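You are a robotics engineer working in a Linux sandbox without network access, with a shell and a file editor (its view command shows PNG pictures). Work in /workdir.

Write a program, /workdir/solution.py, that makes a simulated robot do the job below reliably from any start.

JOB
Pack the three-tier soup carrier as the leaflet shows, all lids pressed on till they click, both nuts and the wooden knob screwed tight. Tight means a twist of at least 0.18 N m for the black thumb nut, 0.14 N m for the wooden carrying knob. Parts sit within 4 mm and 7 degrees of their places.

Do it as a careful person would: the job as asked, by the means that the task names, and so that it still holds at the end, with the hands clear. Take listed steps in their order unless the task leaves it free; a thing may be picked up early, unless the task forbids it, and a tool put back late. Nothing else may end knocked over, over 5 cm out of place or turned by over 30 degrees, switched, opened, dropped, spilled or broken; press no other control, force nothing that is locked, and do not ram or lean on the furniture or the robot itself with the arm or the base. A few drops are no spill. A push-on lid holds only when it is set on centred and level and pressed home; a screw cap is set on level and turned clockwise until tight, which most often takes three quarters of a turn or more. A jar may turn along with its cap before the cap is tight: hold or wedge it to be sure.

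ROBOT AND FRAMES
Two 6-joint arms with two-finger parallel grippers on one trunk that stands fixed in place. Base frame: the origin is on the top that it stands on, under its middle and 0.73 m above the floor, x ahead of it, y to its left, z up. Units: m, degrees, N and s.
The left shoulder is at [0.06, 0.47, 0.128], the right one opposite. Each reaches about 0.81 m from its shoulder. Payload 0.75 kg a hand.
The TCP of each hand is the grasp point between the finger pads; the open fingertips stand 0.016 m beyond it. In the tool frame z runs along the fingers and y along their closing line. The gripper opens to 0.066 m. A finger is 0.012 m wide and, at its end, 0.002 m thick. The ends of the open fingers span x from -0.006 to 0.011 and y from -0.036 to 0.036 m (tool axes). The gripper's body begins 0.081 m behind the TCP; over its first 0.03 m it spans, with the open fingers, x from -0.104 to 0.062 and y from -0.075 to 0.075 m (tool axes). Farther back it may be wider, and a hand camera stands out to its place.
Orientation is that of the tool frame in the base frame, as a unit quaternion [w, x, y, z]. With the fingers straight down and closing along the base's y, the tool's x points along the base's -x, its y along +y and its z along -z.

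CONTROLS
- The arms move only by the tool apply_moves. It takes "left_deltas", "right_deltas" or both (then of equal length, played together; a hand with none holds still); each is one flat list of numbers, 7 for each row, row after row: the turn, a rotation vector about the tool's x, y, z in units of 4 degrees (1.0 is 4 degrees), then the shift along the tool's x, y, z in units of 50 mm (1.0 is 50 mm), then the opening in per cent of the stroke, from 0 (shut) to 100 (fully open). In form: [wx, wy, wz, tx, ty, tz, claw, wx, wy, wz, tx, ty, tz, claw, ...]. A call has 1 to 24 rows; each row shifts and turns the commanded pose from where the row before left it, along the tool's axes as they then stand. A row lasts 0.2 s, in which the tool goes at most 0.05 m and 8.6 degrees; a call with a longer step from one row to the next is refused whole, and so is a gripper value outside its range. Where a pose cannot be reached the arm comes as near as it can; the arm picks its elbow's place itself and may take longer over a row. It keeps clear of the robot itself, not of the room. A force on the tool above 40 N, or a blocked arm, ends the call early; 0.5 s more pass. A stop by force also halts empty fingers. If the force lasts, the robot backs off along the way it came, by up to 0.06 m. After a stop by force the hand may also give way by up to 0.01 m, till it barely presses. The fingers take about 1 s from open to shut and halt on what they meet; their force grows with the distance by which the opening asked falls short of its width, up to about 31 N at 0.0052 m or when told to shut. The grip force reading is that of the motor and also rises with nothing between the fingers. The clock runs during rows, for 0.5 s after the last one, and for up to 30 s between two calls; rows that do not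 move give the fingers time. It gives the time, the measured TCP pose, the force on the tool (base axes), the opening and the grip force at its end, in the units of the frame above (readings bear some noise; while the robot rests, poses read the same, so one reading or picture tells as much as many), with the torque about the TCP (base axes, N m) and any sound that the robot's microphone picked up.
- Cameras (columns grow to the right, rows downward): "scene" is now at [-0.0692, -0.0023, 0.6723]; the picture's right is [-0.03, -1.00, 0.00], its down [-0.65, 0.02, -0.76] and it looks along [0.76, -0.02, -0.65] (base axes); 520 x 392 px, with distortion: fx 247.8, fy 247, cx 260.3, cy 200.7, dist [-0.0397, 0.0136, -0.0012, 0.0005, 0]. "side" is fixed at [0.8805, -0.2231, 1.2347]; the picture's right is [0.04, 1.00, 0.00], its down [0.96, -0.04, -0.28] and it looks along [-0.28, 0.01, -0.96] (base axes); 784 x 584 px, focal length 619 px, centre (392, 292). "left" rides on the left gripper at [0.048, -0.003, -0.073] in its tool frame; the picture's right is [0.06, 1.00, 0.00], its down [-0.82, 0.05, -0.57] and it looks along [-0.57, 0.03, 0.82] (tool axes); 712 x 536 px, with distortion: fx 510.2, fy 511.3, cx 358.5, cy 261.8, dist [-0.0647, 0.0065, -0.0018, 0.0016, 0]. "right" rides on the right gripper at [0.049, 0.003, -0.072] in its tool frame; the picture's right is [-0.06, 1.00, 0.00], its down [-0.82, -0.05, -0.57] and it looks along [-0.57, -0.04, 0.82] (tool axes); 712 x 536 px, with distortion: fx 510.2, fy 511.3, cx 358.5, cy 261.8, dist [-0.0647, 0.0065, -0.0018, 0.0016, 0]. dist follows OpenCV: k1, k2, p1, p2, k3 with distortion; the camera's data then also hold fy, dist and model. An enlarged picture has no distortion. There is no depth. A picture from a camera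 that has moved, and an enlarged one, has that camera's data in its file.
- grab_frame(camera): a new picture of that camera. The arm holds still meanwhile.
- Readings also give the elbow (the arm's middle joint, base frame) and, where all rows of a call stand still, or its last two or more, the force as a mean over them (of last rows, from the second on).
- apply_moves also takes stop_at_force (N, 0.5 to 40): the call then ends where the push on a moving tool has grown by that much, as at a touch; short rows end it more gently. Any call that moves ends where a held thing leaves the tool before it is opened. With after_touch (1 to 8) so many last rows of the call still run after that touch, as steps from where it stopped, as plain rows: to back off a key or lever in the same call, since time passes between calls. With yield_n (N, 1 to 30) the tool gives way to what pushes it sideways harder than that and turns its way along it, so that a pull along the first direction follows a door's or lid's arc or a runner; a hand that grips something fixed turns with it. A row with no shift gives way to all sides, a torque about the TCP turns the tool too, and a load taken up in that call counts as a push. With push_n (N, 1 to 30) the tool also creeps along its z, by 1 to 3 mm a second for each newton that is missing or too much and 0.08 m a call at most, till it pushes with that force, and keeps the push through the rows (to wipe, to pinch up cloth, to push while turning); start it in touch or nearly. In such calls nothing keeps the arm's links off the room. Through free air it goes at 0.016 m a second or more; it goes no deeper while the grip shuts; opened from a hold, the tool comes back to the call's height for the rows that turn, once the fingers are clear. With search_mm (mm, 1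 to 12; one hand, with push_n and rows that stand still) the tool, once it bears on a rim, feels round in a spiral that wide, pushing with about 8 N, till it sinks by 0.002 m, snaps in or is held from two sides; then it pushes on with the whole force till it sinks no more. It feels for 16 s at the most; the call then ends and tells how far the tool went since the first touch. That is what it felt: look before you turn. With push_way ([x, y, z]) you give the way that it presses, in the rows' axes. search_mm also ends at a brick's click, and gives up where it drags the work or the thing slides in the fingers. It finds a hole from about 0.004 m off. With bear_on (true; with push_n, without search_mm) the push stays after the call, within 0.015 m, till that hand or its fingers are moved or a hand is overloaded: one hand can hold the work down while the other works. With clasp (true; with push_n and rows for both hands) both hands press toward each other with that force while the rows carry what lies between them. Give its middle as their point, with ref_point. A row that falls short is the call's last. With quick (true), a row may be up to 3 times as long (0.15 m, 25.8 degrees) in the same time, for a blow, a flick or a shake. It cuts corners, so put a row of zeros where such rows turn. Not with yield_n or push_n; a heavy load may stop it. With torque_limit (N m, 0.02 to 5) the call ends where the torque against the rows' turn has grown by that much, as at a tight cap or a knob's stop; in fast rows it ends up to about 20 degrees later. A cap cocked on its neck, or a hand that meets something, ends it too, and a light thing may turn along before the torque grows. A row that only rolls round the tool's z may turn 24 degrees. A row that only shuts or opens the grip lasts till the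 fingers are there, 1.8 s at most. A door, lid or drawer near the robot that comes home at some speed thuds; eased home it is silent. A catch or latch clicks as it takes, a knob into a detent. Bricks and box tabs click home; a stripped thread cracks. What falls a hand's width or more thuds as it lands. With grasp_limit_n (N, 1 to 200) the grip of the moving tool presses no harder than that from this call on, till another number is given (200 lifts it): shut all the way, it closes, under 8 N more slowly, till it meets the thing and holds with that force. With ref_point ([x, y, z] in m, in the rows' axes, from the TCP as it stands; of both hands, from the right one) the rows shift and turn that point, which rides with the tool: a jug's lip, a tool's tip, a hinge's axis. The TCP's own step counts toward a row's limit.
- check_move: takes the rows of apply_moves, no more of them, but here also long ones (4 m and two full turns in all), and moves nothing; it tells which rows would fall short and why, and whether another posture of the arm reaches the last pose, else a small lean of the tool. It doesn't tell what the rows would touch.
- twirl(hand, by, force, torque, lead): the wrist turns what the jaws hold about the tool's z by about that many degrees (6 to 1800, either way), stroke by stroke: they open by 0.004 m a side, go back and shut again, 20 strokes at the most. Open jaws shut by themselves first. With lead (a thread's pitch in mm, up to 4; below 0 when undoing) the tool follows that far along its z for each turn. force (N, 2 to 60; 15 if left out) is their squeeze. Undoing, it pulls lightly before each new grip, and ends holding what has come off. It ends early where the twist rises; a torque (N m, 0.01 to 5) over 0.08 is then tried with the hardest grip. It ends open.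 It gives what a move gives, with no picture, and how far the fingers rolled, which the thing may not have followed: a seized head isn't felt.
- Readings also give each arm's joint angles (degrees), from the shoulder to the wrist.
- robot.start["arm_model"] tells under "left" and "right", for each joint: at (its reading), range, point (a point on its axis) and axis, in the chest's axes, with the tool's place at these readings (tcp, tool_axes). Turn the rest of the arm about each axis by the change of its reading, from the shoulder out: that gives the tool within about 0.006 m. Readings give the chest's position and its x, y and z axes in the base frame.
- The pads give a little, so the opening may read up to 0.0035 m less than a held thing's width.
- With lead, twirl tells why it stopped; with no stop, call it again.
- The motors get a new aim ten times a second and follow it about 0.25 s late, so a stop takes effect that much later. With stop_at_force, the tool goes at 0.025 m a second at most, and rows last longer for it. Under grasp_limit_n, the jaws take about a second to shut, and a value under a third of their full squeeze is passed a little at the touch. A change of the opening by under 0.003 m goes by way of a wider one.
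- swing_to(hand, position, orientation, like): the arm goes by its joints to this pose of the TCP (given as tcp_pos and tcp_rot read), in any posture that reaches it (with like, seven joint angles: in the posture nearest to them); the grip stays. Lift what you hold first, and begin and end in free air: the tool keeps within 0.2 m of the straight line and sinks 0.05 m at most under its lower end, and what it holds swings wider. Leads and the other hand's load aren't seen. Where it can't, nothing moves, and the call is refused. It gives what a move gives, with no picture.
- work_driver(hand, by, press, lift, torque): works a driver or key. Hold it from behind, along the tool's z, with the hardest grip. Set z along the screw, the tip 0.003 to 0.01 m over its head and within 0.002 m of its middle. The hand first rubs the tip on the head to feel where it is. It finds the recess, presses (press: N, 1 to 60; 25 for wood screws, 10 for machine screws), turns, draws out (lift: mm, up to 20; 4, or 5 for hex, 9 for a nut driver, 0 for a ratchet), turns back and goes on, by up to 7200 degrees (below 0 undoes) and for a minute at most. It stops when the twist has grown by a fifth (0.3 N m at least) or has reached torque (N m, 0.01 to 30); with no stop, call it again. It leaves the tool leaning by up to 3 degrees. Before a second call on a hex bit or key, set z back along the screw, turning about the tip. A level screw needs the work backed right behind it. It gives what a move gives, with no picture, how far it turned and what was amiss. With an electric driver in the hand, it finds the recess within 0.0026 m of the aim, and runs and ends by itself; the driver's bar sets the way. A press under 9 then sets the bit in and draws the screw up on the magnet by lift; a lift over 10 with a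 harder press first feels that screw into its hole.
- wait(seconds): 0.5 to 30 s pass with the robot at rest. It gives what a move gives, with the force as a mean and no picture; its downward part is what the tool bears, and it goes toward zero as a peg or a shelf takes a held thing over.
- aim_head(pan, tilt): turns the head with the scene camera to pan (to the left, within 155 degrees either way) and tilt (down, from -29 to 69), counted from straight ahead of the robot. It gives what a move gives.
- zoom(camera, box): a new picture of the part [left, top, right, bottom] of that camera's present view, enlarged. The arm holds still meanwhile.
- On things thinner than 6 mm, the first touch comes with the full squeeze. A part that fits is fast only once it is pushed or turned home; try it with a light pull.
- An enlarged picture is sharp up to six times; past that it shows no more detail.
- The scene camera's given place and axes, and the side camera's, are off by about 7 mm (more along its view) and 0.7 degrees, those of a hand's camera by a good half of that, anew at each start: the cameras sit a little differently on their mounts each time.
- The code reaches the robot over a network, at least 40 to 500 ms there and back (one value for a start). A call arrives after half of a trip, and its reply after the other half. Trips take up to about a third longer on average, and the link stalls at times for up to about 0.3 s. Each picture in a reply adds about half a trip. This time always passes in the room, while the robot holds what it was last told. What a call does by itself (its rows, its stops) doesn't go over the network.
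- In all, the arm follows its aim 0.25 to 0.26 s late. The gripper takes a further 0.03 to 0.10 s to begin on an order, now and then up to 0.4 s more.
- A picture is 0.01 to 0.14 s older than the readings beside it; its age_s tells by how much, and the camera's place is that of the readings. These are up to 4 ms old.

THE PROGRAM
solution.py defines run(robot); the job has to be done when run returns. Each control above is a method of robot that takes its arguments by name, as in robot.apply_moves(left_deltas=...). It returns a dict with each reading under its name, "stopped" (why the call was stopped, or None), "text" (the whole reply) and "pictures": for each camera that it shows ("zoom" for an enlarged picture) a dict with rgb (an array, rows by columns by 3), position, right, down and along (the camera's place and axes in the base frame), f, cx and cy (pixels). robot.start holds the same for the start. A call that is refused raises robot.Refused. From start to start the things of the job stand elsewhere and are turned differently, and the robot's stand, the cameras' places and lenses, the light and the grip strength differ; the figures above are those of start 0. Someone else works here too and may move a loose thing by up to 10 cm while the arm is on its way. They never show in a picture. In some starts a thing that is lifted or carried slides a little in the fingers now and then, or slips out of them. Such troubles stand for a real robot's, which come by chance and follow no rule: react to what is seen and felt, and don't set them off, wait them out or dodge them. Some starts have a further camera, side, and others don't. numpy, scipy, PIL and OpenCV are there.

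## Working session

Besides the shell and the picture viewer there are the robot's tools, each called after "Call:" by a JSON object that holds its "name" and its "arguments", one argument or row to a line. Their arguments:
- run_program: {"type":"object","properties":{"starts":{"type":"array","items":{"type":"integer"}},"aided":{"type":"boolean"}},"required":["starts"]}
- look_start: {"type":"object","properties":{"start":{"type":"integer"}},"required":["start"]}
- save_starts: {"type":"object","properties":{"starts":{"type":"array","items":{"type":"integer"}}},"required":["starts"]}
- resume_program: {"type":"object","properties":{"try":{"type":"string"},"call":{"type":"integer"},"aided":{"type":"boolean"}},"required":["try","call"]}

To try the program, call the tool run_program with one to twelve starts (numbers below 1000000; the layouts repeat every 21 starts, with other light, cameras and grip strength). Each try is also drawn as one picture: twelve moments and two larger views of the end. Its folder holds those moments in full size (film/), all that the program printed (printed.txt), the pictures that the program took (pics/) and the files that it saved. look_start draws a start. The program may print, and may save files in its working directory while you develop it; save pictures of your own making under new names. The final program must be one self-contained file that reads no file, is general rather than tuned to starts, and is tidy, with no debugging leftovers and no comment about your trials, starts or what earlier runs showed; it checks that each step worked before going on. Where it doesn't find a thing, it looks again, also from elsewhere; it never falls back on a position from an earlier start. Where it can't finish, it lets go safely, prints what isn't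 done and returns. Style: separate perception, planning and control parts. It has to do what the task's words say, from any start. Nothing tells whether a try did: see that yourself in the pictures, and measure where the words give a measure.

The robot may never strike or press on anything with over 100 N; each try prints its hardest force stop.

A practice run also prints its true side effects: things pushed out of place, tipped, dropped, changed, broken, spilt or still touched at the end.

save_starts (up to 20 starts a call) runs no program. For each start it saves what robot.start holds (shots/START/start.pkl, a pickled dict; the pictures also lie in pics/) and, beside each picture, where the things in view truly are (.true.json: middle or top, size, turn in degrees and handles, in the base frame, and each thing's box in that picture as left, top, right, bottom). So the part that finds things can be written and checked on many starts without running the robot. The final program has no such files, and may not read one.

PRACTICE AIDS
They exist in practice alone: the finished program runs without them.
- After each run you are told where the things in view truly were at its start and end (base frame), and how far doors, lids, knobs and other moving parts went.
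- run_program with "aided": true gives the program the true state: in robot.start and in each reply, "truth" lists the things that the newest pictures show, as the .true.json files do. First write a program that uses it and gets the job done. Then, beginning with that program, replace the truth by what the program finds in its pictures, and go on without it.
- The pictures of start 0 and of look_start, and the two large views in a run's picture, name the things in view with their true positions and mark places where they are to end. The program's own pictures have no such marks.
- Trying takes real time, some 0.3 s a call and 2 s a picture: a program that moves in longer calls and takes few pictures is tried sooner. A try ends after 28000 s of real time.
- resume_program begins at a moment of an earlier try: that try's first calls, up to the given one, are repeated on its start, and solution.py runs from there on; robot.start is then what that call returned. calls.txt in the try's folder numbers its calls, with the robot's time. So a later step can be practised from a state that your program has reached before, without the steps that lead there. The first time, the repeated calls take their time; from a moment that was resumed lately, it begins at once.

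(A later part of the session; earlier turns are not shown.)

```bash
cd /workdir; sed -n 261,530p src/h_grips.py
```

```text
def plan_end(world, arm, thing, poses, grip, spread):
    """The best end at one of the poses, as things stand now."""
    room = Room(world, arm, thing)
    return best_end(room, poses, grip, spread, free_rise(room, thing.kind, poses[0]))


def plan_leave(world, move):
    """The end at which the held thing comes to its move's goal, as it now lies in the hand."""
    thing, grip = move.thing, move.grip._replace(tool=inverse(move.thing.relative))
    end = plan_end(world, move.arm, thing, likenesses(thing.kind, move.goal, 0 if move.last else grip.slouch), grip, SPREAD_TO_LEAVE)
    if end is not NO_END:
        return end
    if np.any(np.abs(difference(grip.tool, move.grip.tool)) > sigmas(5, 5, 8, 8) * (2 if thing.kind is SPOON else 1)):
        raise Unable(f"the {thing.name} lies askew in the hand")
    return move.leave._replace(tool=move.leave.tool @ inverse(move.grip.tool) @ grip.tool)


def plan_rest(world, arm, thing, grip):
    """The best end at which a held thing can be put down."""
    grip = grip._replace(tool=inverse(thing.relative))
    return min([NO_END, *(plan_end(world, arm, thing, likenesses(thing.kind, pose, grip.slouch), grip, SPREAD_TO_LEAVE)
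                          for pose in resting_places(world, thing, Room(world, arm, thing)))], key=rank)


def best_fastening(world, kind, pose):
    """The cost, arm, grip and end with which a part at a pose is best pressed or turned home."""
    best = (np.inf, None, None, NO_END)
    for grip, room in itertools.product(FASTENING_GRIPS[kind], rooms_without(world, None)):
        if grip.cost < best[0]:
            end = best_end(room, likenesses(kind, pose), grip, SPREAD_TO_TWIST * bool(grip.width), 0.012)
            best = min(best, (end.cost + grip.cost, room.arm, grip, end), key=rank)
    return best


def stroke_range(room, tool, opening, most_slant):
    """How far the open hand can roll back and on from a tool pose, with the fingers' closing line about level."""
    ends = []
    for way in (-1, 1):
        for angle in way * np.arange(10, 161, 5) * DEG:
            q = room.arm.joints(rolled := tool @ make_pose(axes=rot_z(angle)))
            if q is None or abs(q[5]) > 160 * DEG or abs(rolled[2, 1]) > most_slant or room.around_hand(rolled, opening)[2] < 8 * MM:
                break
        ends.append(angle - way * 5 * DEG)
    return ends


def sights(world, arm, thing, middle, points, distances, turnings):
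    """Yields clear tool poses from which the hand's camera faces a middle, each after the share of points that is hidden."""
    room = Room(world, arm)
    others = [*world.solids(but=thing), *(solid for other in world.arms.values() if other is not arm for solid in other.solids())]
    for distance, axes in itertools.product(distances, turnings):
        eye = middle - axes @ SIGHT * distance
        pose = make_pose(eye - axes @ CAMERA_IN_TOOL, axes)
        q = arm.joints(pose)
        if awkwardness(q) < 2 and room.clearance(q, FULL_OPENING, None) > TRAVEL_MARGIN:
            yield np.any([shape.hides(place, eye, points) for shape, place in others], 0).mean(), pose


def plainest_first(options, most_hidden):
    """Yields the poses of sights: those with little hidden in their order, then the others."""
    poorer = []
    for hidden, pose in options:
        if hidden < most_hidden:
            yield pose
        else:
            poorer.append((hidden, pose))
    yield from (pose for _, pose in sorted(poorer, key=rank))


def facing(arm, spot, leans, turns):
    """Tool axes that lean toward a spot from the arm's side (degrees)."""
    outward = np.arctan2(*(spot - arm.chain.shoulder)[1::-1])
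    return [rot_z(outward + turn * DEG) @ rot_y(np.pi - lean * DEG) for lean in leans for turn in turns]


def viewpoints(world, arm, thing, tool):
    """Tool poses from which the hand's camera shows a thing, at first those turned about as the given one."""
    middle, points = (thing.middle + apply(tool, PAD)) / 2, apply(thing.pose, thing.kind.surface[::5])
    distances = np.array([1, 1.3, 1.7, 2.2]) * (0.12 + thing.kind.shape.radius)
    alike = [tool[:3, :3] @ rot_y(max(np.arcsin(-tool[2, 0]) - most * DEG, 0)) for most in (15, 30, 45)]
    options = (option for turnings in (alike, facing(arm, middle, (15, 32, 50, 65), (0, 50, -50)))
               for option in sights(world, arm, thing, middle, points, distances, turnings))
    return plainest_first(options, 0.6 if thing.parent or thing.kind is FRAME else 0.3)


def watchpoints(world, arm, thing):
    """Tool poses from which an idle hand's camera shows, from the side, the foot of what the other hand holds."""
    foot = thing.pose[:3, 3]
    turnings = [axes @ rotation(SIGHT * roll * DEG) for roll in (0, 75, -75)
                for axes in facing(arm, foot, (50, 35, 20), (0, 20, -20, 40, -40, 60, -60, 80, -80, 100, -100))]
    points = np.vstack([foot + ring(15, 3, 12), np.linspace(foot, thing.middle, 5)[1:]])
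    return plainest_first(sights(world, arm, thing, thing.middle, points, (0.26, 0.33, 0.4), turnings), 0.05)


# -----------------------------------------------------------------------------
# The places in the carrier
# -----------------------------------------------------------------------------

class Place:
    """A pose that is fixed to a thing, with the play that a part has there (millimetres)."""

    def __init__(self, base, position, play):
        self.base, self.relative, self.play = base, make_pose(np.multiply(position, MM)), play * MM

    @property
    def pose(self):
        return self.base.pose @ self.relative


class Seat(Place):
    """Where a part belongs.

    On its way down, it meets an edge at each gate, the last of them depth above the seat.
    It is let go at one of the drops, and stands proud by so much until it is pressed or screwed home.
    """

    def __init__(self, kind, base, position, depth, play, gates=(), drops=(), proud=0):
        super().__init__(base, position, play)
        self.kind, self.drops, self.proud = kind, np.multiply(drops or [proud], MM), proud * MM
        self.gates = [*gates, Place(base, np.add(position, UP * depth), play)]
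        self.part, self.tolerance = None, (4.5 if kind is SPOON else 2.8) * MM

    def holds_part(self, proud=0.0):
        """Tells whether the part is believed to be in its seat, or at the most so far above."""
        if not self.part or not self.part.found or self.part.parent is not self.base:
            return False
        right = nearest_likeness(self.kind, self.pose, self.part.pose)
        miss = difference(self.part.pose, right)
        heights = (apply(self.part.pose, self.kind.surface) - apply(right, self.kind.surface))[:, 2]
        return norm(miss[:2]) < self.tolerance and heights.max() < proud + (4.5 * MM if proud else self.tolerance) and norm(miss[3:]) < (12 if proud else 6) * DEG


def spoon_seat(base, position):
    return Seat(SPOON, base, position, 34, 1.3, drops=(4, 12, 20))


def leaflet_seats(frame):
    """Yields the seats in the leaflet's order; each must have its part before the next is drawn."""
    rods = [Place(frame, (0, 0, 150), 4.5), Place(frame, (0, 0, 133), 2.2)]
    yield (blue := Seat(BLUE_TIN, frame, (0, 0, 8), 0, 2.2, rods))
    for x, y in itertools.product((24, -24), repeat=2):
        yield Seat(ROLL, blue.part, (x, y, 4), 20, 2.5, drops=(11, 16, 22, 30))
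    yield (green := Seat(GREEN_TIN, blue.part, (0, 0, 46), 4.2, 1.2, rods))
    pots = [Seat(POT, green.part, (x, 0, 4), 6.1, 1.5, drops=(0, 3, 8)) for x in (28, -28)]
    yield from pots
    for pot in pots:
        yield Seat(POT_LID, pot.part, (0, 0, 17), 12, 1.2, drops=(3, 5.5), proud=1.5)
    for y in (39, -39):
        yield Seat(PHIAL, green.part, (0, y, 4), 12, 1.8, drops=(0, 4, 8))
    yield (red := Seat(RED_TIN, green.part, (0, 0, 46), 4.2, 1.2, rods))
    yield Seat(STEEL_LID, red.part, (0, 0, 46), 4.2, 1.4, proud=2)
    yield (yoke := Seat(YOKE, frame, (0, 0, 171), 16, 1.3))
    for x in (ROD_X, -ROD_X):
        yield Seat(NUT, frame, (x, 0, 175.2), 12, 1.2, proud=5.5)
    yield spoon_seat(frame, (0, SOCKET_Y, 8))
    yield Seat(KNOB, yoke.part, (0, 0, 4.2), 13, 1.2, proud=5.5)


# -----------------------------------------------------------------------------
# Where the frame is to stand while it is packed
# -----------------------------------------------------------------------------

ROD_RISE = 0.045
SMALL_KINDS = (POT_LID, POT, ROLL, KNOB, PHIAL, NUT)
ROD_GRIPS = [grips_at((x, 0, 143), np.arange(-150, 151, 15) + 180 * (x > 0), 10.4, (35, 45, 55)) for x in (ROD_X, -ROD_X)]


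def stations(world):
    """Poses for the frame between the boards, as near an arm as the larger things allow, the most promising first."""
    larger = np.vstack([apply(thing.pose, thing.kind.skin) for thing in world.known()
                        if thing.kind not in (FRAME, BOARD, *SMALL_KINDS)])
    spots = grid([0.3, -0.2], [0.62, 0.2], 0.003)
    spots = spots[np.minimum(cKDTree(larger[:, :2]).query(spots)[0] - 0.004, world.off_board(spots)) > FRAME.radius + 0.005]
    options = []
    for arm, turn in itertools.product(world.arms.values() if len(spots) else (), np.array([0, 30, -30, 55, -55]) * DEG):
        spot = spots[norm(spots - arm.chain.shoulder[:2]).argmin()]
        way, yaw = spot - arm.chain.shoulder[:2], yaw_of(world.of(FRAME)[0].pose) + turn
        askew = abs(np.cos(yaw - np.arctan2(way[1], way[0])))
        options.append((norm(way) - 0.03 * way[1] + 0.02 * abs(turn) + 0.03 * askew, make_pose([*spot, 0], rot_z(yaw))))
    return [pose for _, pose in sorted(options, key=rank)]


def loose(world, kind):
    """The things of a kind that are not in the carrier, the nearest to an arm first."""
    things = [thing for thing in world.of(kind) if thing.found and not thing.seated]
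    return sorted(things, key=lambda thing: min(norm(thing.middle - arm.chain.shoulder) for arm in world.arms.values()))


class Rehearsal:
    """Packs the carrier in thought, with the frame at a station.

    early: the things that are easier to take before the frame is moved. late: those best taken right after that.
    reserved: points of the packed carrier and of the frame's way.
    """

    def __init__(self, world, station):
        self.station, self.finishes, self.early, self.late = station, {}, [], []
        self.troubles = [plan_carry(world, world.of(FRAME)[0], station)[0] / 2]
        disc = np.vstack([ring(radius, 8, 60) for radius in np.linspace(20, FRAME.radius / MM, 4)])
        self.way = np.vstack([middle + disc for middle in np.linspace(world.of(FRAME)[0].pose[:3, 3], station[:3, 3], 8)])
        moved = copy.deepcopy(world)
        moved.of(FRAME)[0].relative = station
        packed = copy.deepcopy(moved)
        for seat in leaflet_seats(packed.of(FRAME)[0]):
            seat.part = part = [*loose(packed, seat.kind), *(thing for thing in packed.of(seat.kind) if not thing.found)][0]
            self.finishes[seat.kind] = finish = last_stop(rooms_without(packed, part), seat)
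            self.troubles.append(finish.costs.min())
            if part.found:
                start = first_stop(packed, part)
                self.troubles += [passing_trouble(packed, part, start, finish), start.costs.min()]
                number = packed.things.index(part)
                for moment, things in ((moved, self.late), (world, self.early)):
                    if seat.kind in SMALL_KINDS and self.troubles[-1] > 2.5:
                        cost = first_stop(moment, moment.things[number]).costs.min() + 0.7
                        things += [world.things[number]] * bool(cost < self.troubles[-1])
                        self.troubles[-1] = min(cost, self.troubles[-1])
            part.relative, part.parent, part.seated = seat.pose, None, True
            if seat.kind in (NUT, KNOB):
                self.troubles.append(best_fastening(packed, seat.kind, shifted(seat.pose, seat.proud * UP))[0])
        self.reserved = [self.way, *(apply(thing.pose, thing.kind.skin) for thing in packed.of(FRAME, GREEN_TIN, RED_TIN))]
        self.cost = norm(np.minimum(self.troubles, 50)) if self.troubles[0] < np.inf else np.inf

    def in_the_way(self, thing):
        return cKDTree(self.way[:, :2]).query(apply(thing.pose, thing.kind.surface)[:, :2])[0].min() < 0.007


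def plan_station(world):
    """The rehearsal at the first station from which packing is easy, or else at the best."""
    rehearsals = []
    for station in stations(world):
        rehearsals.append(Rehearsal(world, station))
        best = min(rehearsals, key=lambda rehearsal: rehearsal.cost)
        if max(best.troubles) < 3.4 + 0.35 * len(rehearsals):
            break
    if not rehearsals:
        raise Unable("there is no room for the frame")
    return best


def apart(grips):
    """Tells whether two hands with these grips on the frame keep clear of each other, also as they come down."""
    skins = [np.vstack([apply(pose, HAND_SKINS[shape]) for shape, pose in hand_solids(grip.tool, 0.04)]) for grip in grips]
    tree = cKDTree(skins[0])
    return all(tree.query(skins[1] + way * ROD_RISE * UP, distance_upper_bound=0.03)[0].min() > 0.025 for way in (-1, 0, 1))


def plan_carry(world, frame, station):
    """For each arm, a grip on a rod that serves from where the frame is to the station; the cost of these comes first."""
    def options(room, grips):
        costs = [sum(best_end(room, [pose], grip, 0.02, ROD_RISE).cost for pose in (frame.pose, station)) for grip in grips]
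        return [(cost + grip.cost, grip) for cost, grip in zip(costs, grips) if cost < np.inf]

    rooms = rooms_without(world, frame)
    pairs = [(one[0] + other[0], (one[1], other[1])) for way in (1, -1)
             for one, other in itertools.product(*map(options, rooms, ROD_GRIPS[::way]))]
    cost, grips = next((pair for pair in sorted(pairs, key=rank) if apart(pair[1])), (np.inf, ()))
    return cost, {room.arm: grip for room, grip in zip(rooms, grips)}


def carrying_legs(grips, start, station):
    """The legs along which hands with these grips lift the frame, carry it and set it down."""
    stops = [start, shifted(start, 0.014 * UP), shifted(station, 0.014 * UP), shifted(station, -MM * UP)]
    legs = [{hand: follow(hand.arm, [changed(a, difference(b, a) * share) @ grip.tool for share in np.linspace(0, 1, 12)])
             for hand, grip in grips.items()} for a, b in zip(stops, stops[1:])]
    if any(path is None for paths in legs for path in paths.values()):
        raise Unable("the frame's way is out of reach")
    return legs
```

```bash
cd /workdir; cat src/k_skills.py
```

```text
from j_looking import *

# =============================================================================
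# Control: taking, placing, pressing and screwing
# =============================================================================

SQUEEZES = {ROLL: 3, POT: 14, PHIAL: 14}
HOVER, PROBE = 3 * MM, 3.5 * MM
GROPING = ((0, 0), (0, 0), (0, 0), (1, 0), (-1, 0), (0, 0.8), (0, -0.8), (0, 0), (2, 0), (-2, 0))
# A slanted hand creeps forward as it sinks.
CREEP = 0.9 * MM
PRESSING_FORCES = (10, 15, 20, 25, 29, 32)
TIGHTENING_TORQUES = {NUT: 0.27, KNOB: 0.22}
THREAD_TURN = 6.1 * 2 * np.pi
SLANT_DRAG = 0.15


def guide_points(thing):
    """The points of a held thing that have to meet their places, in the tool frame."""
    reach = ROD_X * MM if thing.kind.period and thing.kind is not SPOON else 0
    return apply(thing.relative, [[reach, 0, 0], [-reach, 0, 0]])


def height_over(thing, place):
    return (apply(thing.parent.pose, guide_points(thing))[:, 2] - place.pose[2, 3]).max()


def fits_grip(kind, grip, opening):
    """Tells whether shut fingers stand as they do around such a thing."""
    least = 0.6 * grip.width if kind is ROLL else max(grip.width - 6 * MM, 0.4 * grip.width)
    return least < opening < grip.width + 4 * MM


class Worker:
    """The skills of the hands. Each one checks its result, and raises Unable where that is not as it should be."""

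    def __init__(self, robot):
        self.driver = Driver(robot)
        self.looker = Looker(self.driver)
        self.world, self.filter, self.hands = self.driver.world, self.driver.world.filter, self.driver.hands

    def check(self, hand, thing, spread, all_eyes=False):
        """Looks at a thing that may have moved by spread, and then allows for more; tells whether it was found."""
        for stretch in (1, 4):
            self.filter.loosen(thing, stretch * spread)
            if self.looker.look(thing, hand, all_eyes or stretch > 1):
                return True
        return False

    def check_held(self, hand, spread, all_eyes=False):
        if not fits_grip(hand.held.kind, hand.grip, hand.arm.opening) or not self.check(hand, hand.held, spread, all_eyes):
            raise Unable(f"the {hand.held.name} is not in the hand as it should be")

    def check_standing(self, hand, thing, spread, all_eyes=False):
        if not self.check(hand, thing, spread, all_eyes):
            self.looker.strays.add(thing)
        if self.looker.strays:
            raise Unable(f"the {next(iter(self.looker.strays)).name} is not where it was")

    def inspect(self, hand, thing, tool, spread, all_eyes=False):
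        """Takes the open hand, turned about as the tool pose, to where it sees a thing well, and checks the thing."""
        self.looker.go_to_any(hand, viewpoints(self.world, hand.arm, thing, tool))
        self.check_standing(hand, thing, spread, all_eyes)

    def reach_for(self, hand, thing, end, opening):
        """Brings the open fingers down around a thing, with a last look on the way."""
        hand.opening, grip = opening, inverse(thing.pose) @ end.tool
        self.driver.travel(hand, shifted(end.tool, end.rise * UP))
        for rise in (min(end.rise, 0.025), 0):
            tool = shifted(end.tool, apply(thing.pose @ grip, PAD) - apply(end.tool, PAD) + rise * UP)
            self.driver.slide(hand, tool)
            self.driver.settle(hand, tool, [PAD], (1.8 if rise and end.cost < 1.2 else 1.1) * MM)
            if rise and thing.kind in SMALL_KINDS:
                self.check_standing(hand, thing, sigmas(0.3, 0.1, 0.1, 0.1))

    def take(self, move):
        thing, grip, hand = move.thing, move.grip, self.hands[move.arm]
        self.looker.use(hand)
        self.inspect(hand, thing, move.take.tool, sigmas(0.7, 0.1, 0.2, 0.7))
        thing.grips_tried.append(move.way)
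        end = plan_end(self.world, hand.arm, thing, likenesses(thing.kind, thing.pose), grip, move.spread)
        if end is NO_END:
            raise Unable(f"there is no room or reach for the hand at the {thing.name}")
        self.reach_for(hand, thing, end, grip.width + move.spread)
        if thing.kind is ROLL:
            self.driver.fix_aim(hand)
        self.driver.set_fingers([hand], 0, SQUEEZES.get(thing.kind, 200))
        if not fits_grip(thing.kind, grip, hand.arm.opening):
            self.driver.set_fingers([hand], grip.width + move.spread)
            raise Unable(f"the fingers missed the {thing.name}")
        self.note_grasp(hand, thing, grip)
        hand.origin = end._replace(tool=hand.arm.pose)
        self.driver.lift(hand, end.tool[2, 3] + end.rise)
        self.check_held(hand, sigmas(1, 1, 2.5, 2.5) * (1 if thing.kind in SMALL_KINDS else 1.4), thing.kind not in SMALL_KINDS)
        return hand

    def note_grasp(self, hand, thing, grip):
        """From now on the thing rides with the hand, drawn to the middle between the fingers."""
        self.filter.attach(thing, hand.arm)
        thing.relative = nearest_likeness(thing.kind, thing.relative, inverse(grip.tool))
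        thing.relative = shifted(thing.relative, apply(thing.relative @ grip.tool, PAD) * [0, -1, 0])
        thing.guise = squashed(ROLL, hand.arm.opening) if thing.kind is ROLL else {SPOON: SPOON_HANDLE}.get(thing.kind)
        hand.held, hand.grip, thing.seated = thing, grip, False
        hand.arm.load = (thing.kind.mass, apply(thing.relative, thing.kind.shape.middle))

    def note_release(self, hand, base):
        self.filter.attach(hand.held, base)
        hand.held.guise = hand.held = hand.grip = hand.arm.load = None

    def hover(self, hand, gate):
        """The tool pose that has the held thing just over a gate."""
        thing, arm = hand.held, hand.arm
        q = posture_for(arm, nearest_likeness(thing.kind, gate.pose, thing.pose) @ inverse(thing.relative))
        tool = arm.tool(arm.lowered(q, -HOVER))
        return shifted(tool, -CREEP * tool[:3, 2] * [1, 1, 0])

    def lower(self, hand, place, level):
        """Lowers the held thing to a level above a place, or until it bears on something."""
        for _ in range(2):
            if height_over(hand.held, place) > level + 0.7 * MM:
                self.driver.sink(hand, height_over(hand.held, place) - level)

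    def pass_gate(self, hand, gate, aside):
        """Lines the held thing up over an edge, or so many plays aside, and lowers it past; tells whether it went."""
        thing, across = hand.held, unit(hand.arm.pose[:3, 1] * [1, 1, 0])
        self.check_held(hand, sigmas(0.3, 0.3, 0.4, 0.4), True)
        tool = shifted(self.hover(hand, gate), gate.play * (aside[0] * np.cross(UP, across) + aside[1] * across))
        self.driver.settle(hand, tool, guide_points(thing), 0.35 * gate.play)
        self.lower(hand, gate, -PROBE)
        self.check_held(hand, sigmas(0.7, 1, 1.5, 1), thing.kind not in SMALL_KINDS)
        if height_over(thing, gate) + thing.kind.foot * tilt_of(inverse(gate.pose) @ thing.pose) < -0.3 * PROBE:
            return True
        self.driver.sink(hand, height_over(thing, gate) - HOVER - MM)
        self.filter.loosen(gate.base, sigmas(0.5, 0.05, 0.1, 0.1))
        return False

    def grope(self, hand, gate):
        """Tries a gate here and there, under the other hand's eye where it is hard to hit."""
        for attempt, aside in enumerate(GROPING):
            if attempt == 2 or hand.held.kind is SPOON:
                self.looker.watch(hand)
            if self.pass_gate(hand, gate, aside):
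                return
        raise Unable(f"the {hand.held.name} does not go in")

    def insert(self, hand, end, seat, drop):
        """Lowers the held thing through the gates of its seat, and lets it go at drop above that."""
        thing = hand.held
        self.driver.travel(hand, shifted(end.tool, end.rise * UP))
        self.check_held(hand, sigmas(0.7, 0.7, 1.2, 1.2), True)
        if any(seat.base.rides_on(stray) for stray in self.looker.strays):
            raise Unable("the carrier is not where it was")
        for gate in seat.gates:
            if gate.pose[2, 3] > seat.pose[2, 3] + drop + MM:
                self.driver.slide(hand, shifted(self.hover(hand, gate), HOVER * UP))
                self.grope(hand, gate)
        tool = shifted(nearest_likeness(thing.kind, seat.pose, thing.pose), drop * UP) @ inverse(thing.relative)
        if hand.arm.pose[2, 3] > tool[2, 3] + 0.035:
            self.driver.slide(hand, shifted(tool, HOVER * UP), 0.35)
        if seat.proud:
            self.lower(hand, seat, drop - 0.5 * MM)
        else:
            self.driver.settle(hand, tool, guide_points(thing), 0.8 * MM if drop else seat.play, MM, 8 if drop else 2)
        self.let_go(hand, shifted(seat.pose, seat.proud * UP), seat.base)
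        if thing.kind is ROLL:
            self.centre(hand, thing, seat)
        self.leave(hand, thing, end)

    def centre(self, hand, roll, seat):
        """Shifts a roll that lies under the open fingers to the middle of its compartment, without pressing it down."""
        for tolerance in np.array([2.2, 2.5]) * MM:
            if not self.check(hand, roll, sigmas(1.8, 0.3, 1, 1), True):
                return
            if not tolerance < norm((seat.pose - roll.pose)[:2, 3]) < 0.01 or tilt_of(roll.pose) > 15 * DEG:
                return
            grip = Grip(make_pose(UP * 0.018, (inverse(roll.pose) @ hand.arm.pose)[:3, :3]), 0.037, 0, 0)
            self.driver.set_fingers([hand], 0, SQUEEZES[ROLL])
            if not fits_grip(ROLL, grip, hand.arm.opening):
                return self.driver.set_fingers([hand], grip.width + SPREAD_TO_LEAVE)
            self.note_grasp(hand, roll, grip)
            tool = shifted(hand.arm.pose, [*(seat.pose - roll.pose)[:2, 3], 1.5 * MM])
            self.driver.settle(hand, tool, guide_points(roll), 0.7 * MM, 2 * MM, 5)
            self.let_go(hand, seat.pose, seat.base)

    def approach(self, thing):
        """Brings a hand to where it can press or turn a part home; returns it with its grip and end."""
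        cost, arm, grip, end = best_fastening(self.world, thing.kind, thing.pose)
        if cost == np.inf:
            raise Unable(f"no hand can fasten the {thing.name}")
        hand = self.hands[arm]
        if hand not in self.looker.busy:
            self.looker.use(hand)
            self.inspect(hand, thing, end.tool, sigmas(0.3, 0.3, 0.3, 0.3))
        hand.opening = grip.width + SPREAD_TO_TWIST if grip.width else 4 * MM
        self.driver.travel(hand, shifted(end.tool, end.rise * UP))
        self.driver.slide(hand, end.tool)
        return hand, grip, end

    def withdraw(self, hand, end, seat):
        """Takes the hand off a part that it has fastened, and looks how that sits."""
        self.driver.lift(hand, end.tool[2, 3] + end.rise)
        self.filter.loosen(self.world.of(FRAME)[0], sigmas(0.5, 0.01, 0.01, 0.3))
        self.inspect(hand, seat.part, end.tool, sigmas(1, 1.5, 1.5, 1), True)

    def press(self, seat):
        """Presses a lid with the fingertips, ever harder until it clicks."""
        lid, clicks = seat.part, self.driver.clicks
        hand, _, end = self.approach(lid)
        self.driver.settle(hand, end.tool, [TIP], 1.2 * MM)
        self.driver.sink(hand, 5 * MM)
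        for force in PRESSING_FORCES:
            if self.driver.clicks == clicks:
                self.driver.push(hand, force)
        if self.driver.clicks > clicks:
            lid.relative = make_pose([*lid.relative[:2, 3], seat.relative[2, 3]])
        self.driver.fix_aim(hand)
        self.withdraw(hand, end, seat)

    def wind(self, hand, tool):
        """Raises the open fingers clear of the yoke, and rolls the wrist to where it is in a tool pose."""
        self.driver.rise(hand, tool[2, 3] + 0.012 - hand.arm.pose[2, 3])
        self.driver.roll(hand, posture_for(hand.arm, tool)[5] - hand.arm.q[5], 20 * DEG)

    def stroke(self, hand, thing, grip, tool, span, squeeze, torque, pace):
        """Grips a screwed part anew, turns it over a span of the wrist's roll or up to a torque, and lets go.

        Returns how far the wrist rolled, and whether it was the torque that stopped it.
        """
        start = tool @ make_pose(axes=rot_z(span[0]))
        self.wind(hand, start)
        self.driver.settle(hand, start, [PAD], MM)
        self.driver.set_fingers([hand], 0, squeeze)
        gripped, before = fits_grip(thing.kind, grip, hand.arm.opening), hand.arm.q[5]
        if gripped:
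            self.driver.sink(hand, MM)
            stopped = self.driver.roll(hand, min(span[1] - span[0], (MOST_ROWS - 1) * pace), pace, torque_limit=torque)
        self.driver.set_fingers([hand], grip.width + SPREAD_TO_TWIST)
        if not gripped:
            raise Unable(f"the fingers missed the {thing.name}")
        if stopped:
            self.driver.fix_aim(hand)
        return hand.arm.q[5] - before, "torque" in (stopped or "")

    def screw(self, seat):
        """Runs a nut or the knob down with a light grip and tightens it with a hard one; tells whether it is tight."""
        thing = seat.part
        hand, grip, end = self.approach(thing)
        offset, room = end.tool[:3, 3] - thing.pose[:3, 3], Room(self.world, hand.arm)
        drag = np.sin(tilt_of(end.tool)) * SLANT_DRAG
        turned = stops = 0
        while stops < 3 and turned < 1.6 * THREAD_TURN:
            tool = make_pose(thing.pose[:3, 3] + offset, end.tool[:3, :3])
            span = stroke_range(room, tool, hand.opening, 0.1 if turned < np.pi or stops else 0.25)
            if stops or turned > 1.25 * THREAD_TURN:
                effort = (200, TIGHTENING_TORQUES[thing.kind] + 2 * drag, (2 if stops else 8) * DEG)
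            else:
                effort = (14, 0.1 + drag, 13.5 * DEG)
            rolled, stopped = self.stroke(hand, thing, grip, tool, np.clip(span, -25 * DEG, 25 * DEG) if stops else span, *effort)
            turned, stops = turned + max(rolled, 10 * DEG), (stops + 1) * stopped
            self.filter.loosen(self.world.of(FRAME)[0], sigmas(0.6, 0.01, 0.01, 0.4))
            self.check_standing(hand, thing, sigmas(0.2, 0.7, 0.7, 0.1))
        self.wind(hand, end.tool)
        self.withdraw(hand, end, seat)
        return seat.holds_part()

    def let_go(self, hand, place, base=None):
        """Opens the fingers. The thing is taken to come to rest level with a place."""
        thing = hand.held
        if thing.kind is ROLL or not hand.aim_known:
            self.driver.fix_aim(hand)
        self.driver.set_fingers([hand], hand.grip.width + SPREAD_TO_LEAVE)
        self.note_release(hand, base)
        pose = make_pose([*thing.pose[:2, 3], place[2, 3]], nearest_likeness(thing.kind, place, thing.pose)[:3, :3])
        thing.relative = inverse(base.pose) @ pose if base else pose

    def leave(self, hand, thing, end):
        """Takes the open fingers up from around a thing, and checks how that has come to rest."""
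        self.driver.rise(hand, 0.012)
        self.driver.lift(hand, end.tool[2, 3] + end.rise)
        self.inspect(hand, thing, end.tool, sigmas(1.5, 1, 1.5, 1.5), True)
        self.looker.use(hand)

    def put_down(self, hand, end):
        """Sets the held thing down at a resting place."""
        thing = hand.held
        if thing.kind is SPOON:
            return self.insert(hand, end, spoon_seat(self.world.of(HOLDER)[0], (0, 0, 0)), 4 * MM)
        goal = end.tool @ thing.relative
        self.driver.travel(hand, shifted(end.tool, end.rise * UP))
        self.check(hand, thing, sigmas(1, 1, 1.5, 1.5))
        self.driver.slide(hand, shifted(goal, -0.5 * MM * UP) @ inverse(thing.relative), 0.35)
        slouch = hand.grip.slouch
        self.let_go(hand, shifted(goal @ make_pose(axes=rot_y(-slouch)), -UP * thing.kind.foot * np.sin(slouch)))
        self.leave(hand, thing, end)

    def carry(self, frame, station):
        """Lifts the frame by its rods with both hands, and sets it down at the station."""
        grips = {self.hands[arm]: grip for arm, grip in plan_carry(self.world, frame, station)[1].items()}
        if not grips:
            raise Unable("the hands cannot take the frame")
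        self.looker.busy = set(grips)
        for hand, grip in grips.items():
            self.inspect(hand, frame, frame.pose @ grip.tool, sigmas(0.7, 0.1, 0.05, 0.7))
        for hand, grip in grips.items():
            self.reach_for(hand, frame, End(0, frame.pose @ grip.tool, ROD_RISE), 0.035)
        try:
            self.driver.set_fingers(grips, 0)
            if not all(fits_grip(FRAME, grip, hand.arm.opening) for hand, grip in grips.items()):
                raise Unable("the fingers missed the frame")
            legs = carrying_legs(grips, frame.pose, station)
            for hand in grips:
                hand.arm.load = (FRAME.mass / 2, PAD)
            self.driver.follow(legs, 0.35)
            frame.relative = station
        finally:
            for hand in grips:
                hand.arm.load = None
            self.driver.relax(grips)
            self.driver.set_fingers(grips, 0.04)
        for hand in grips:
            self.driver.lift(hand, hand.arm.pose[2, 3] + ROD_RISE)
        for hand, grip in grips.items():
            self.inspect(hand, frame, frame.pose @ grip.tool, sigmas(2, 0.1, 0.05, 1.5))

    def look_again(self, thing):
        """Looks from other sides at where a thing was believed to be; tells whether it is there after all."""
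        for hand in sorted(self.hands.values(), key=lambda hand: norm(hand.arm.chain.shoulder - thing.middle)):
            self.looker.use(hand)
            above = make_pose(thing.middle, next(lookouts_on(hand, thing.middle[:2]))[:3, :3])
            if self.looker.go_to_any(hand, viewpoints(self.world, hand.arm, thing, above)):
                return self.check(hand, thing, sigmas(2, 1, 2, 2), True)
        return False

    def free_hands(self):
        """Takes the hands up from whatever they are at, and puts down what they hold."""
        for hand in list(self.looker.busy):
            if thing := hand.held:
                self.driver.set_fingers([hand], 0, SQUEEZES.get(thing.kind, 200))
                if not fits_grip(thing.kind, hand.grip, hand.arm.opening):
                    hand.opening = hand.grip.width + SPREAD_TO_LEAVE
                    self.note_release(hand, None)
                    self.looker.strays.add(thing)
                    thing.lose()
            self.driver.lift(hand, hand.arm.pose[2, 3] + clearing_rise(Room(self.world, hand.arm), hand.load))
        for hand in list(self.looker.busy):
            if hand.held:
                self.looker.use(hand)
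                end = plan_rest(self.world, hand.arm, hand.held, hand.grip)
                self.put_down(hand, end if end.cost < 5 else hand.origin)

    def let_go_here(self, hand):
        """Lowers a held thing until it is about to meet something, and opens the fingers."""
        self.driver.fix_aim(hand)
        self.driver.slide(hand, shifted(hand.arm.pose, -free_descent(Room(self.world, hand.arm), hand.load) * UP), 0.3)
        self.let_go(hand, hand.held.pose)

    def stand_clear(self):
        """Leaves the hands empty and away from the work."""
        for attempt in range(4):
            with contextlib.suppress(Unable):
                for hand in self.hands.values():
                    if hand.held and attempt > 1:
                        self.let_go_here(hand)
                self.free_hands()
                for hand in list(self.looker.busy):
                    self.looker.park(hand)
                return

    def recover(self):
        """After a mishap: frees the hands, and finds whatever has strayed."""
        self.free_hands()
        while self.looker.strays:
            thing = next(iter(self.looker.strays))
            if thing.found and not self.look_again(thing):
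                thing.lose()
            if not thing.found:
                self.looker.find_again(thing)
```

```bash
cd /workdir; cat src/j_looking.py src/l_job.py
```

```text
from i_control import *

# =============================================================================
# Control: looking
# =============================================================================

HEAD_TILT = 48
# The middles and half widths of the parts of the table of which the head takes enlarged pictures.
TILES = (((0.57, 0.33), 0.25), ((0.57, 0), 0.23), ((0.57, -0.33), 0.25), ((0.31, 0.3), 0.26), ((0.31, -0.3), 0.26))
# Where the right hand goes for the survey and where it looks from there; the left one mirrors it.
LOOKOUTS = (((0.32, -0.42), (0.43, -0.46)), ((0.445, -0.436), (0.62, -0.42)), ((0.5, -0.35), (0.42, -0.15)),
            ((0.43, -0.28), (0.62, -0.18)), ((0.45, -0.2), (0.5, -0.4)), ((0.33, -0.17), (0.6, 0.0)),
            ((0.32, -0.21), (0.4, -0.05)), ((0.29, -0.34), (0.33, -0.28)))
LOOKOUT_HEIGHT = 0.26


def lookout(place, target):
    """The tool pose over a place from which the hand's camera looks at a spot of the table."""
    way = np.subtract(target, place)
    pitch = np.arctan2(norm(way) + 0.048, LOOKOUT_HEIGHT + 0.073) - CAMERA_PITCH
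    return make_pose([*place, LOOKOUT_HEIGHT], rot_z(np.arctan2(way[1], way[0])) @ rot_y(np.pi - pitch))


def own_lookout(hand, place, target):
    """The right hand's lookout, or its mirror image for the left."""
    return lookout(*np.multiply([place, target], [1, -np.sign(hand.arm.chain.shoulder[1])]))


def lookouts_on(hand, spot):
    """Yields lookouts on a spot of the table from the hand's side, the steepest first."""
    shoulder = hand.arm.chain.shoulder[:2]
    for back, turn in itertools.product((0.1, 0.18, 0.26), (0, 0.3, -0.3)):
        reach = np.clip(norm(spot - shoulder) - back, 0.25, 0.52)
        yield lookout(shoulder + rot_z(turn)[:2, :2] @ unit(spot - shoulder) * reach, spot)


class Looker:
    """Takes pictures, from wherever they are needed, and hands them to the world."""

    def __init__(self, driver):
        self.driver, self.world, self.busy, self.strays = driver, driver.world, set(), set()
        driver.call("aim_head", pan=0, tilt=HEAD_TILT)
        self.frames = {camera: self.picture(camera) for camera in self.world.cameras.values()}
        self.head = self.world.cameras["scene"]
        self.head.relative = self.frames[self.head].pose

    def picture(self, camera, box=None):
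        reply = self.driver.call("zoom", camera=camera.name, box=box) if box else self.driver.call("grab_frame", camera=camera.name)
        picture, arm = reply["pictures"]["zoom" if box else camera.name], camera.parent
        if arm:
            q = arm.chain.joints(camera.tool_at(read_camera_pose(picture), self.driver.reading[f"{camera.name}_tcp_pos"]))
            self.world.filter.move(arm, arm.q if q is None else q, arm.opening)
        return View(picture, camera, {side: (arm.q, arm.opening) for side, arm in self.world.arms.items()})

    def preview(self, camera):
        """An old picture of the camera, set to where the camera is now."""
        view = self.frames[camera]
        view.postures = {}
        self.world.enter(view)
        return view

    def close_up(self, camera, middle, half_width):
        view = self.preview(camera)
        half = view.size / 2 * np.clip(half_width * view.f / view.depth(middle) / view.centre[0], 1 / 6, 1)
        centre = np.clip(view.project(middle), half, view.size - half)
        return self.picture(camera, np.r_[centre - half, centre + half].astype(int).tolist() if half[0] < 0.4 * view.size[0] else None)

    def look(self, thing, hand, all_eyes=False):
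        """Looks at a thing and those around it, with the hand's camera or all; tells whether it is as believed.

        For a loose thing in its plain view, the hand's camera has the last word.
        """
        own = self.world.cameras[hand.side]
        confirmed, absent = set(), set()
        for camera in [own, *(other for other in self.frames if other is not own)]:
            wanted = all_eyes or thing not in confirmed
            if camera is own or wanted and self.world.shown_share(self.preview(camera), thing) > 0.1:
                view = self.picture(own) if camera is own else self.close_up(camera, thing.middle, 0.13)
                self.world.enter(view)
                near = [other for other in self.world.known() if other.kind not in (BOARD, LEAFLET, RESTS) and (
                    other is thing or norm(other.middle - thing.middle) < 0.2 and self.world.guise(view, other))]
                fits = self.world.observe(view, near, thing)
                confirmed |= {other for other in near if fits[other].passable}
                absent |= {other for other in near if fits[other].absent and not other.parent}
                if camera is own and thing not in confirmed and not thing.parent and fits[thing].seen > 0.6:
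                    break
        self.strays = (self.strays | absent) - confirmed
        return thing in confirmed

    def park(self, hand):
        self.driver.travel(hand, own_lookout(hand, (0.35, -0.41), (0.43, -0.1)))
        self.busy.discard(hand)

    def use(self, hand):
        """Gets the other hand out of this one's way."""
        for other in self.busy - {hand}:
            self.park(other)
        self.busy.add(hand)

    def watch(self, hand):
        """Takes the other hand to where it sees this one's work."""
        for other in set(self.driver.hands.values()) - self.busy:
            self.busy.add(other)
            self.go_to_any(other, watchpoints(self.world, other.arm, hand.held))

    def go_to_any(self, hand, poses):
        """Takes the open hand to the first of the poses that it can get to; tells whether there was one."""
        hand.opening = FULL_OPENING
        for pose in poses:
            with contextlib.suppress(Unable):
                self.driver.travel(hand, pose)
                return True
        return False

    def tour(self, scatter=0.0):
        """Pictures of the whole table by the hands' cameras, from lookouts that are shifted at random by about scatter."""
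        views = []
        for hand in (hand for hand in self.driver.hands.values() if not hand.held):
            self.use(hand)
            views += [self.picture(self.world.cameras[hand.side]) for pair in CHANCE.normal(LOOKOUTS, scatter)
                      if self.go_to_any(hand, [own_lookout(hand, *pair)])]
            self.park(hand)
        return views

    def tiles(self):
        return [self.close_up(self.head, np.array([*middle, 0.02]), half_width) for middle, half_width in TILES]

    def seek(self, thing):
        """Seeks a thing all over the table, from other places each time."""
        self.world.complete(self.tour(0.03) + self.tiles())
        if not thing.found:
            raise Unable(f"the {thing.name} is nowhere to be seen")

    def find_again(self, thing):
        """Seeks a lost thing: near where it last was at first, and then everywhere."""
        middle = thing.last_spot
        self.strays.discard(thing)
        views, spots = [], middle[:2] + grid([-1.5] * 2, [1.5] * 2, 1) * SEARCH_CELL
        for hand in sorted(self.driver.hands.values(), key=lambda hand: norm(hand.arm.chain.shoulder - middle)):
            self.use(hand)
            if self.go_to_any(hand, lookouts_on(hand, middle[:2])):
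                views += [self.picture(self.world.cameras[hand.side]), self.close_up(self.head, middle, 0.2)]
                self.world.complete(views, spots)
                if thing.found:
                    return
        self.seek(thing)

    def survey(self):
        """Looks over the whole table with all cameras, and finds the things on it."""
        for hand in self.driver.hands.values():
            self.driver.lift(hand, LOOKOUT_HEIGHT)
            self.park(hand)
        overview, views = self.picture(self.head), self.tiles()
        spots = grid([0.3, -0.5, -MM], [0.7, 0.5, MM], 0.01)
        self.head.table_colour = table_colour([overview, *views], spots)
        self.world.sketch(overview, views)
        views += self.tour()
        for camera in (self.world.cameras[side] for side in SIDES):
            camera.table_colour = table_colour([view for view in views if view.camera is camera], spots)
        with self.world.looking_back():
            self.world.calibrate(views)
            self.world.review(views)
        self.world.complete(views)
from k_skills import *

# =============================================================================
# The job
# =============================================================================

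TRIES = 12


class Job:
    """Sets the frame where the hands can work in it, and packs it step by step."""

    def __init__(self, robot):
        self.worker = Worker(robot)
        self.world = self.worker.world
        self.frame = self.world.of(FRAME)[0]
        self.plan, self.seats = None, []

    def persist(self, step, *arguments):
        """Repeats a step until it tells that it is done, recovering from mishaps on the way."""
        trouble = None
        for _ in range(TRIES):
            try:
                if trouble:
                    self.worker.recover()
                    trouble = None
                if step(*arguments):
                    return
            except Unable as mishap:
                trouble = mishap
        raise trouble or Unable("it does not come right")

    def set_aside(self, thing, *further):
        """Moves a thing to a rest that is clear of the frame's way and station, and of any further points."""
        move = plan_move(self.world, thing, self.plan.finishes[thing.kind], [*self.plan.reserved, *further])
        hand = self.worker.take(move)
        self.worker.put_down(hand, plan_leave(self.world, move))
        self.plan.late = [other for other in self.plan.late if other is not thing]
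        return True

    def make_room_at(self, thing):
        if other := hindrance(self.world, thing):
            self.set_aside(other, *(thing.middle + ring(radius, 0, 30) for radius in (40, 80, 120)))

    def move_frame(self):
        for thing in self.world.of(*SMALL_KINDS):
            if thing.found and self.plan.in_the_way(thing):
                self.persist(self.set_aside, thing)
        self.worker.carry(self.frame, self.plan.station)
        return True

    def choose_part(self, kind):
        """A loose part of a kind, if possible one that is easy to take."""
        if not loose(self.world, kind):
            self.worker.looker.seek(next(thing for thing in self.world.of(kind) if not thing.found))
        things = loose(self.world, kind)
        return next((thing for thing in things[:-1] if first_stop(self.world, thing).costs.min() < 5), things[-1])

    def bring(self, seat):
        """Makes one move of a part toward its seat."""
        thing = seat.part = seat.part if seat.part and seat.part.found else self.choose_part(seat.kind)
        self.make_room_at(thing)
        move = plan_move(self.world, thing, last_stop(rooms_without(self.world, thing), seat))
        drop = move.goal[2, 3] - seat.pose[2, 3]
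        hand = self.worker.take(move)
        end = plan_leave(self.world, move)
        if move.last:
            self.worker.insert(hand, end, seat, drop)
        else:
            self.worker.put_down(hand, end)

    def fill(self, seat, clicks):
        """Does the next thing that a seat needs; tells whether it needs no more."""
        clicked = seat.kind in (POT_LID, STEEL_LID) and self.worker.driver.clicks > clicks
        if clicked or not seat.proud and seat.holds_part():
            return True
        if not seat.holds_part(seat.proud):
            if seat.part and seat.part.parent is seat.base:
                seat.tolerance += 0.4 * MM * (seat.tolerance < 3.5 * MM)
            self.bring(seat)
        elif seat.kind in (NUT, KNOB):
            return self.worker.screw(seat)
        else:
            self.worker.press(seat)
        return False

    def find_things(self):
        """Surveys the table, and looks once more for what is missing. Parts can still be sought when their turn comes."""
        self.worker.looker.survey()
        for thing in self.world.of(*PART_KINDS):
            if not thing.found:
                with contextlib.suppress(Unable):
                    self.worker.looker.seek(thing)
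                break
        if not self.frame.found:
            raise Unable("the frame is nowhere to be seen")
        return True

    def set_up(self):
        """Brings the frame to where the hands can work in it, and the parts that it would shut in to where they are free."""
        self.plan = plan_station(self.world)
        for thing in self.plan.early:
            self.persist(self.set_aside, thing)
        self.persist(self.move_frame)
        for thing in self.plan.late:
            self.persist(self.set_aside, thing)

    def complete(self, seat):
        self.persist(self.fill, seat, self.worker.driver.clicks)
        self.world.note_seated(seat.part, seat.relative)
        self.seats.append(seat)

    def run(self):
        self.persist(self.find_things)
        self.set_up()
        for seat in leaflet_seats(self.frame):
            self.complete(seat)

    def undone(self):
        """Names the parts that are not yet fitted and fastened."""
        done = collections.Counter([FRAME, *(seat.kind for seat in self.seats)])
        return [f"{kind.name} ({kind.count - done[kind]})" for kind in PART_KINDS if done[kind] < kind.count]


def run(robot):
    job = Job(robot)
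    try:
        job.run()
    except Exception as mishap:
        print(f"Stopped: {mishap}. Not yet fitted and fastened: {', '.join(job.undone())}.")
    else:
        print("The carrier is packed: the lids have clicked, and the nuts and the knob are tight.")
    job.worker.stand_clear()
```

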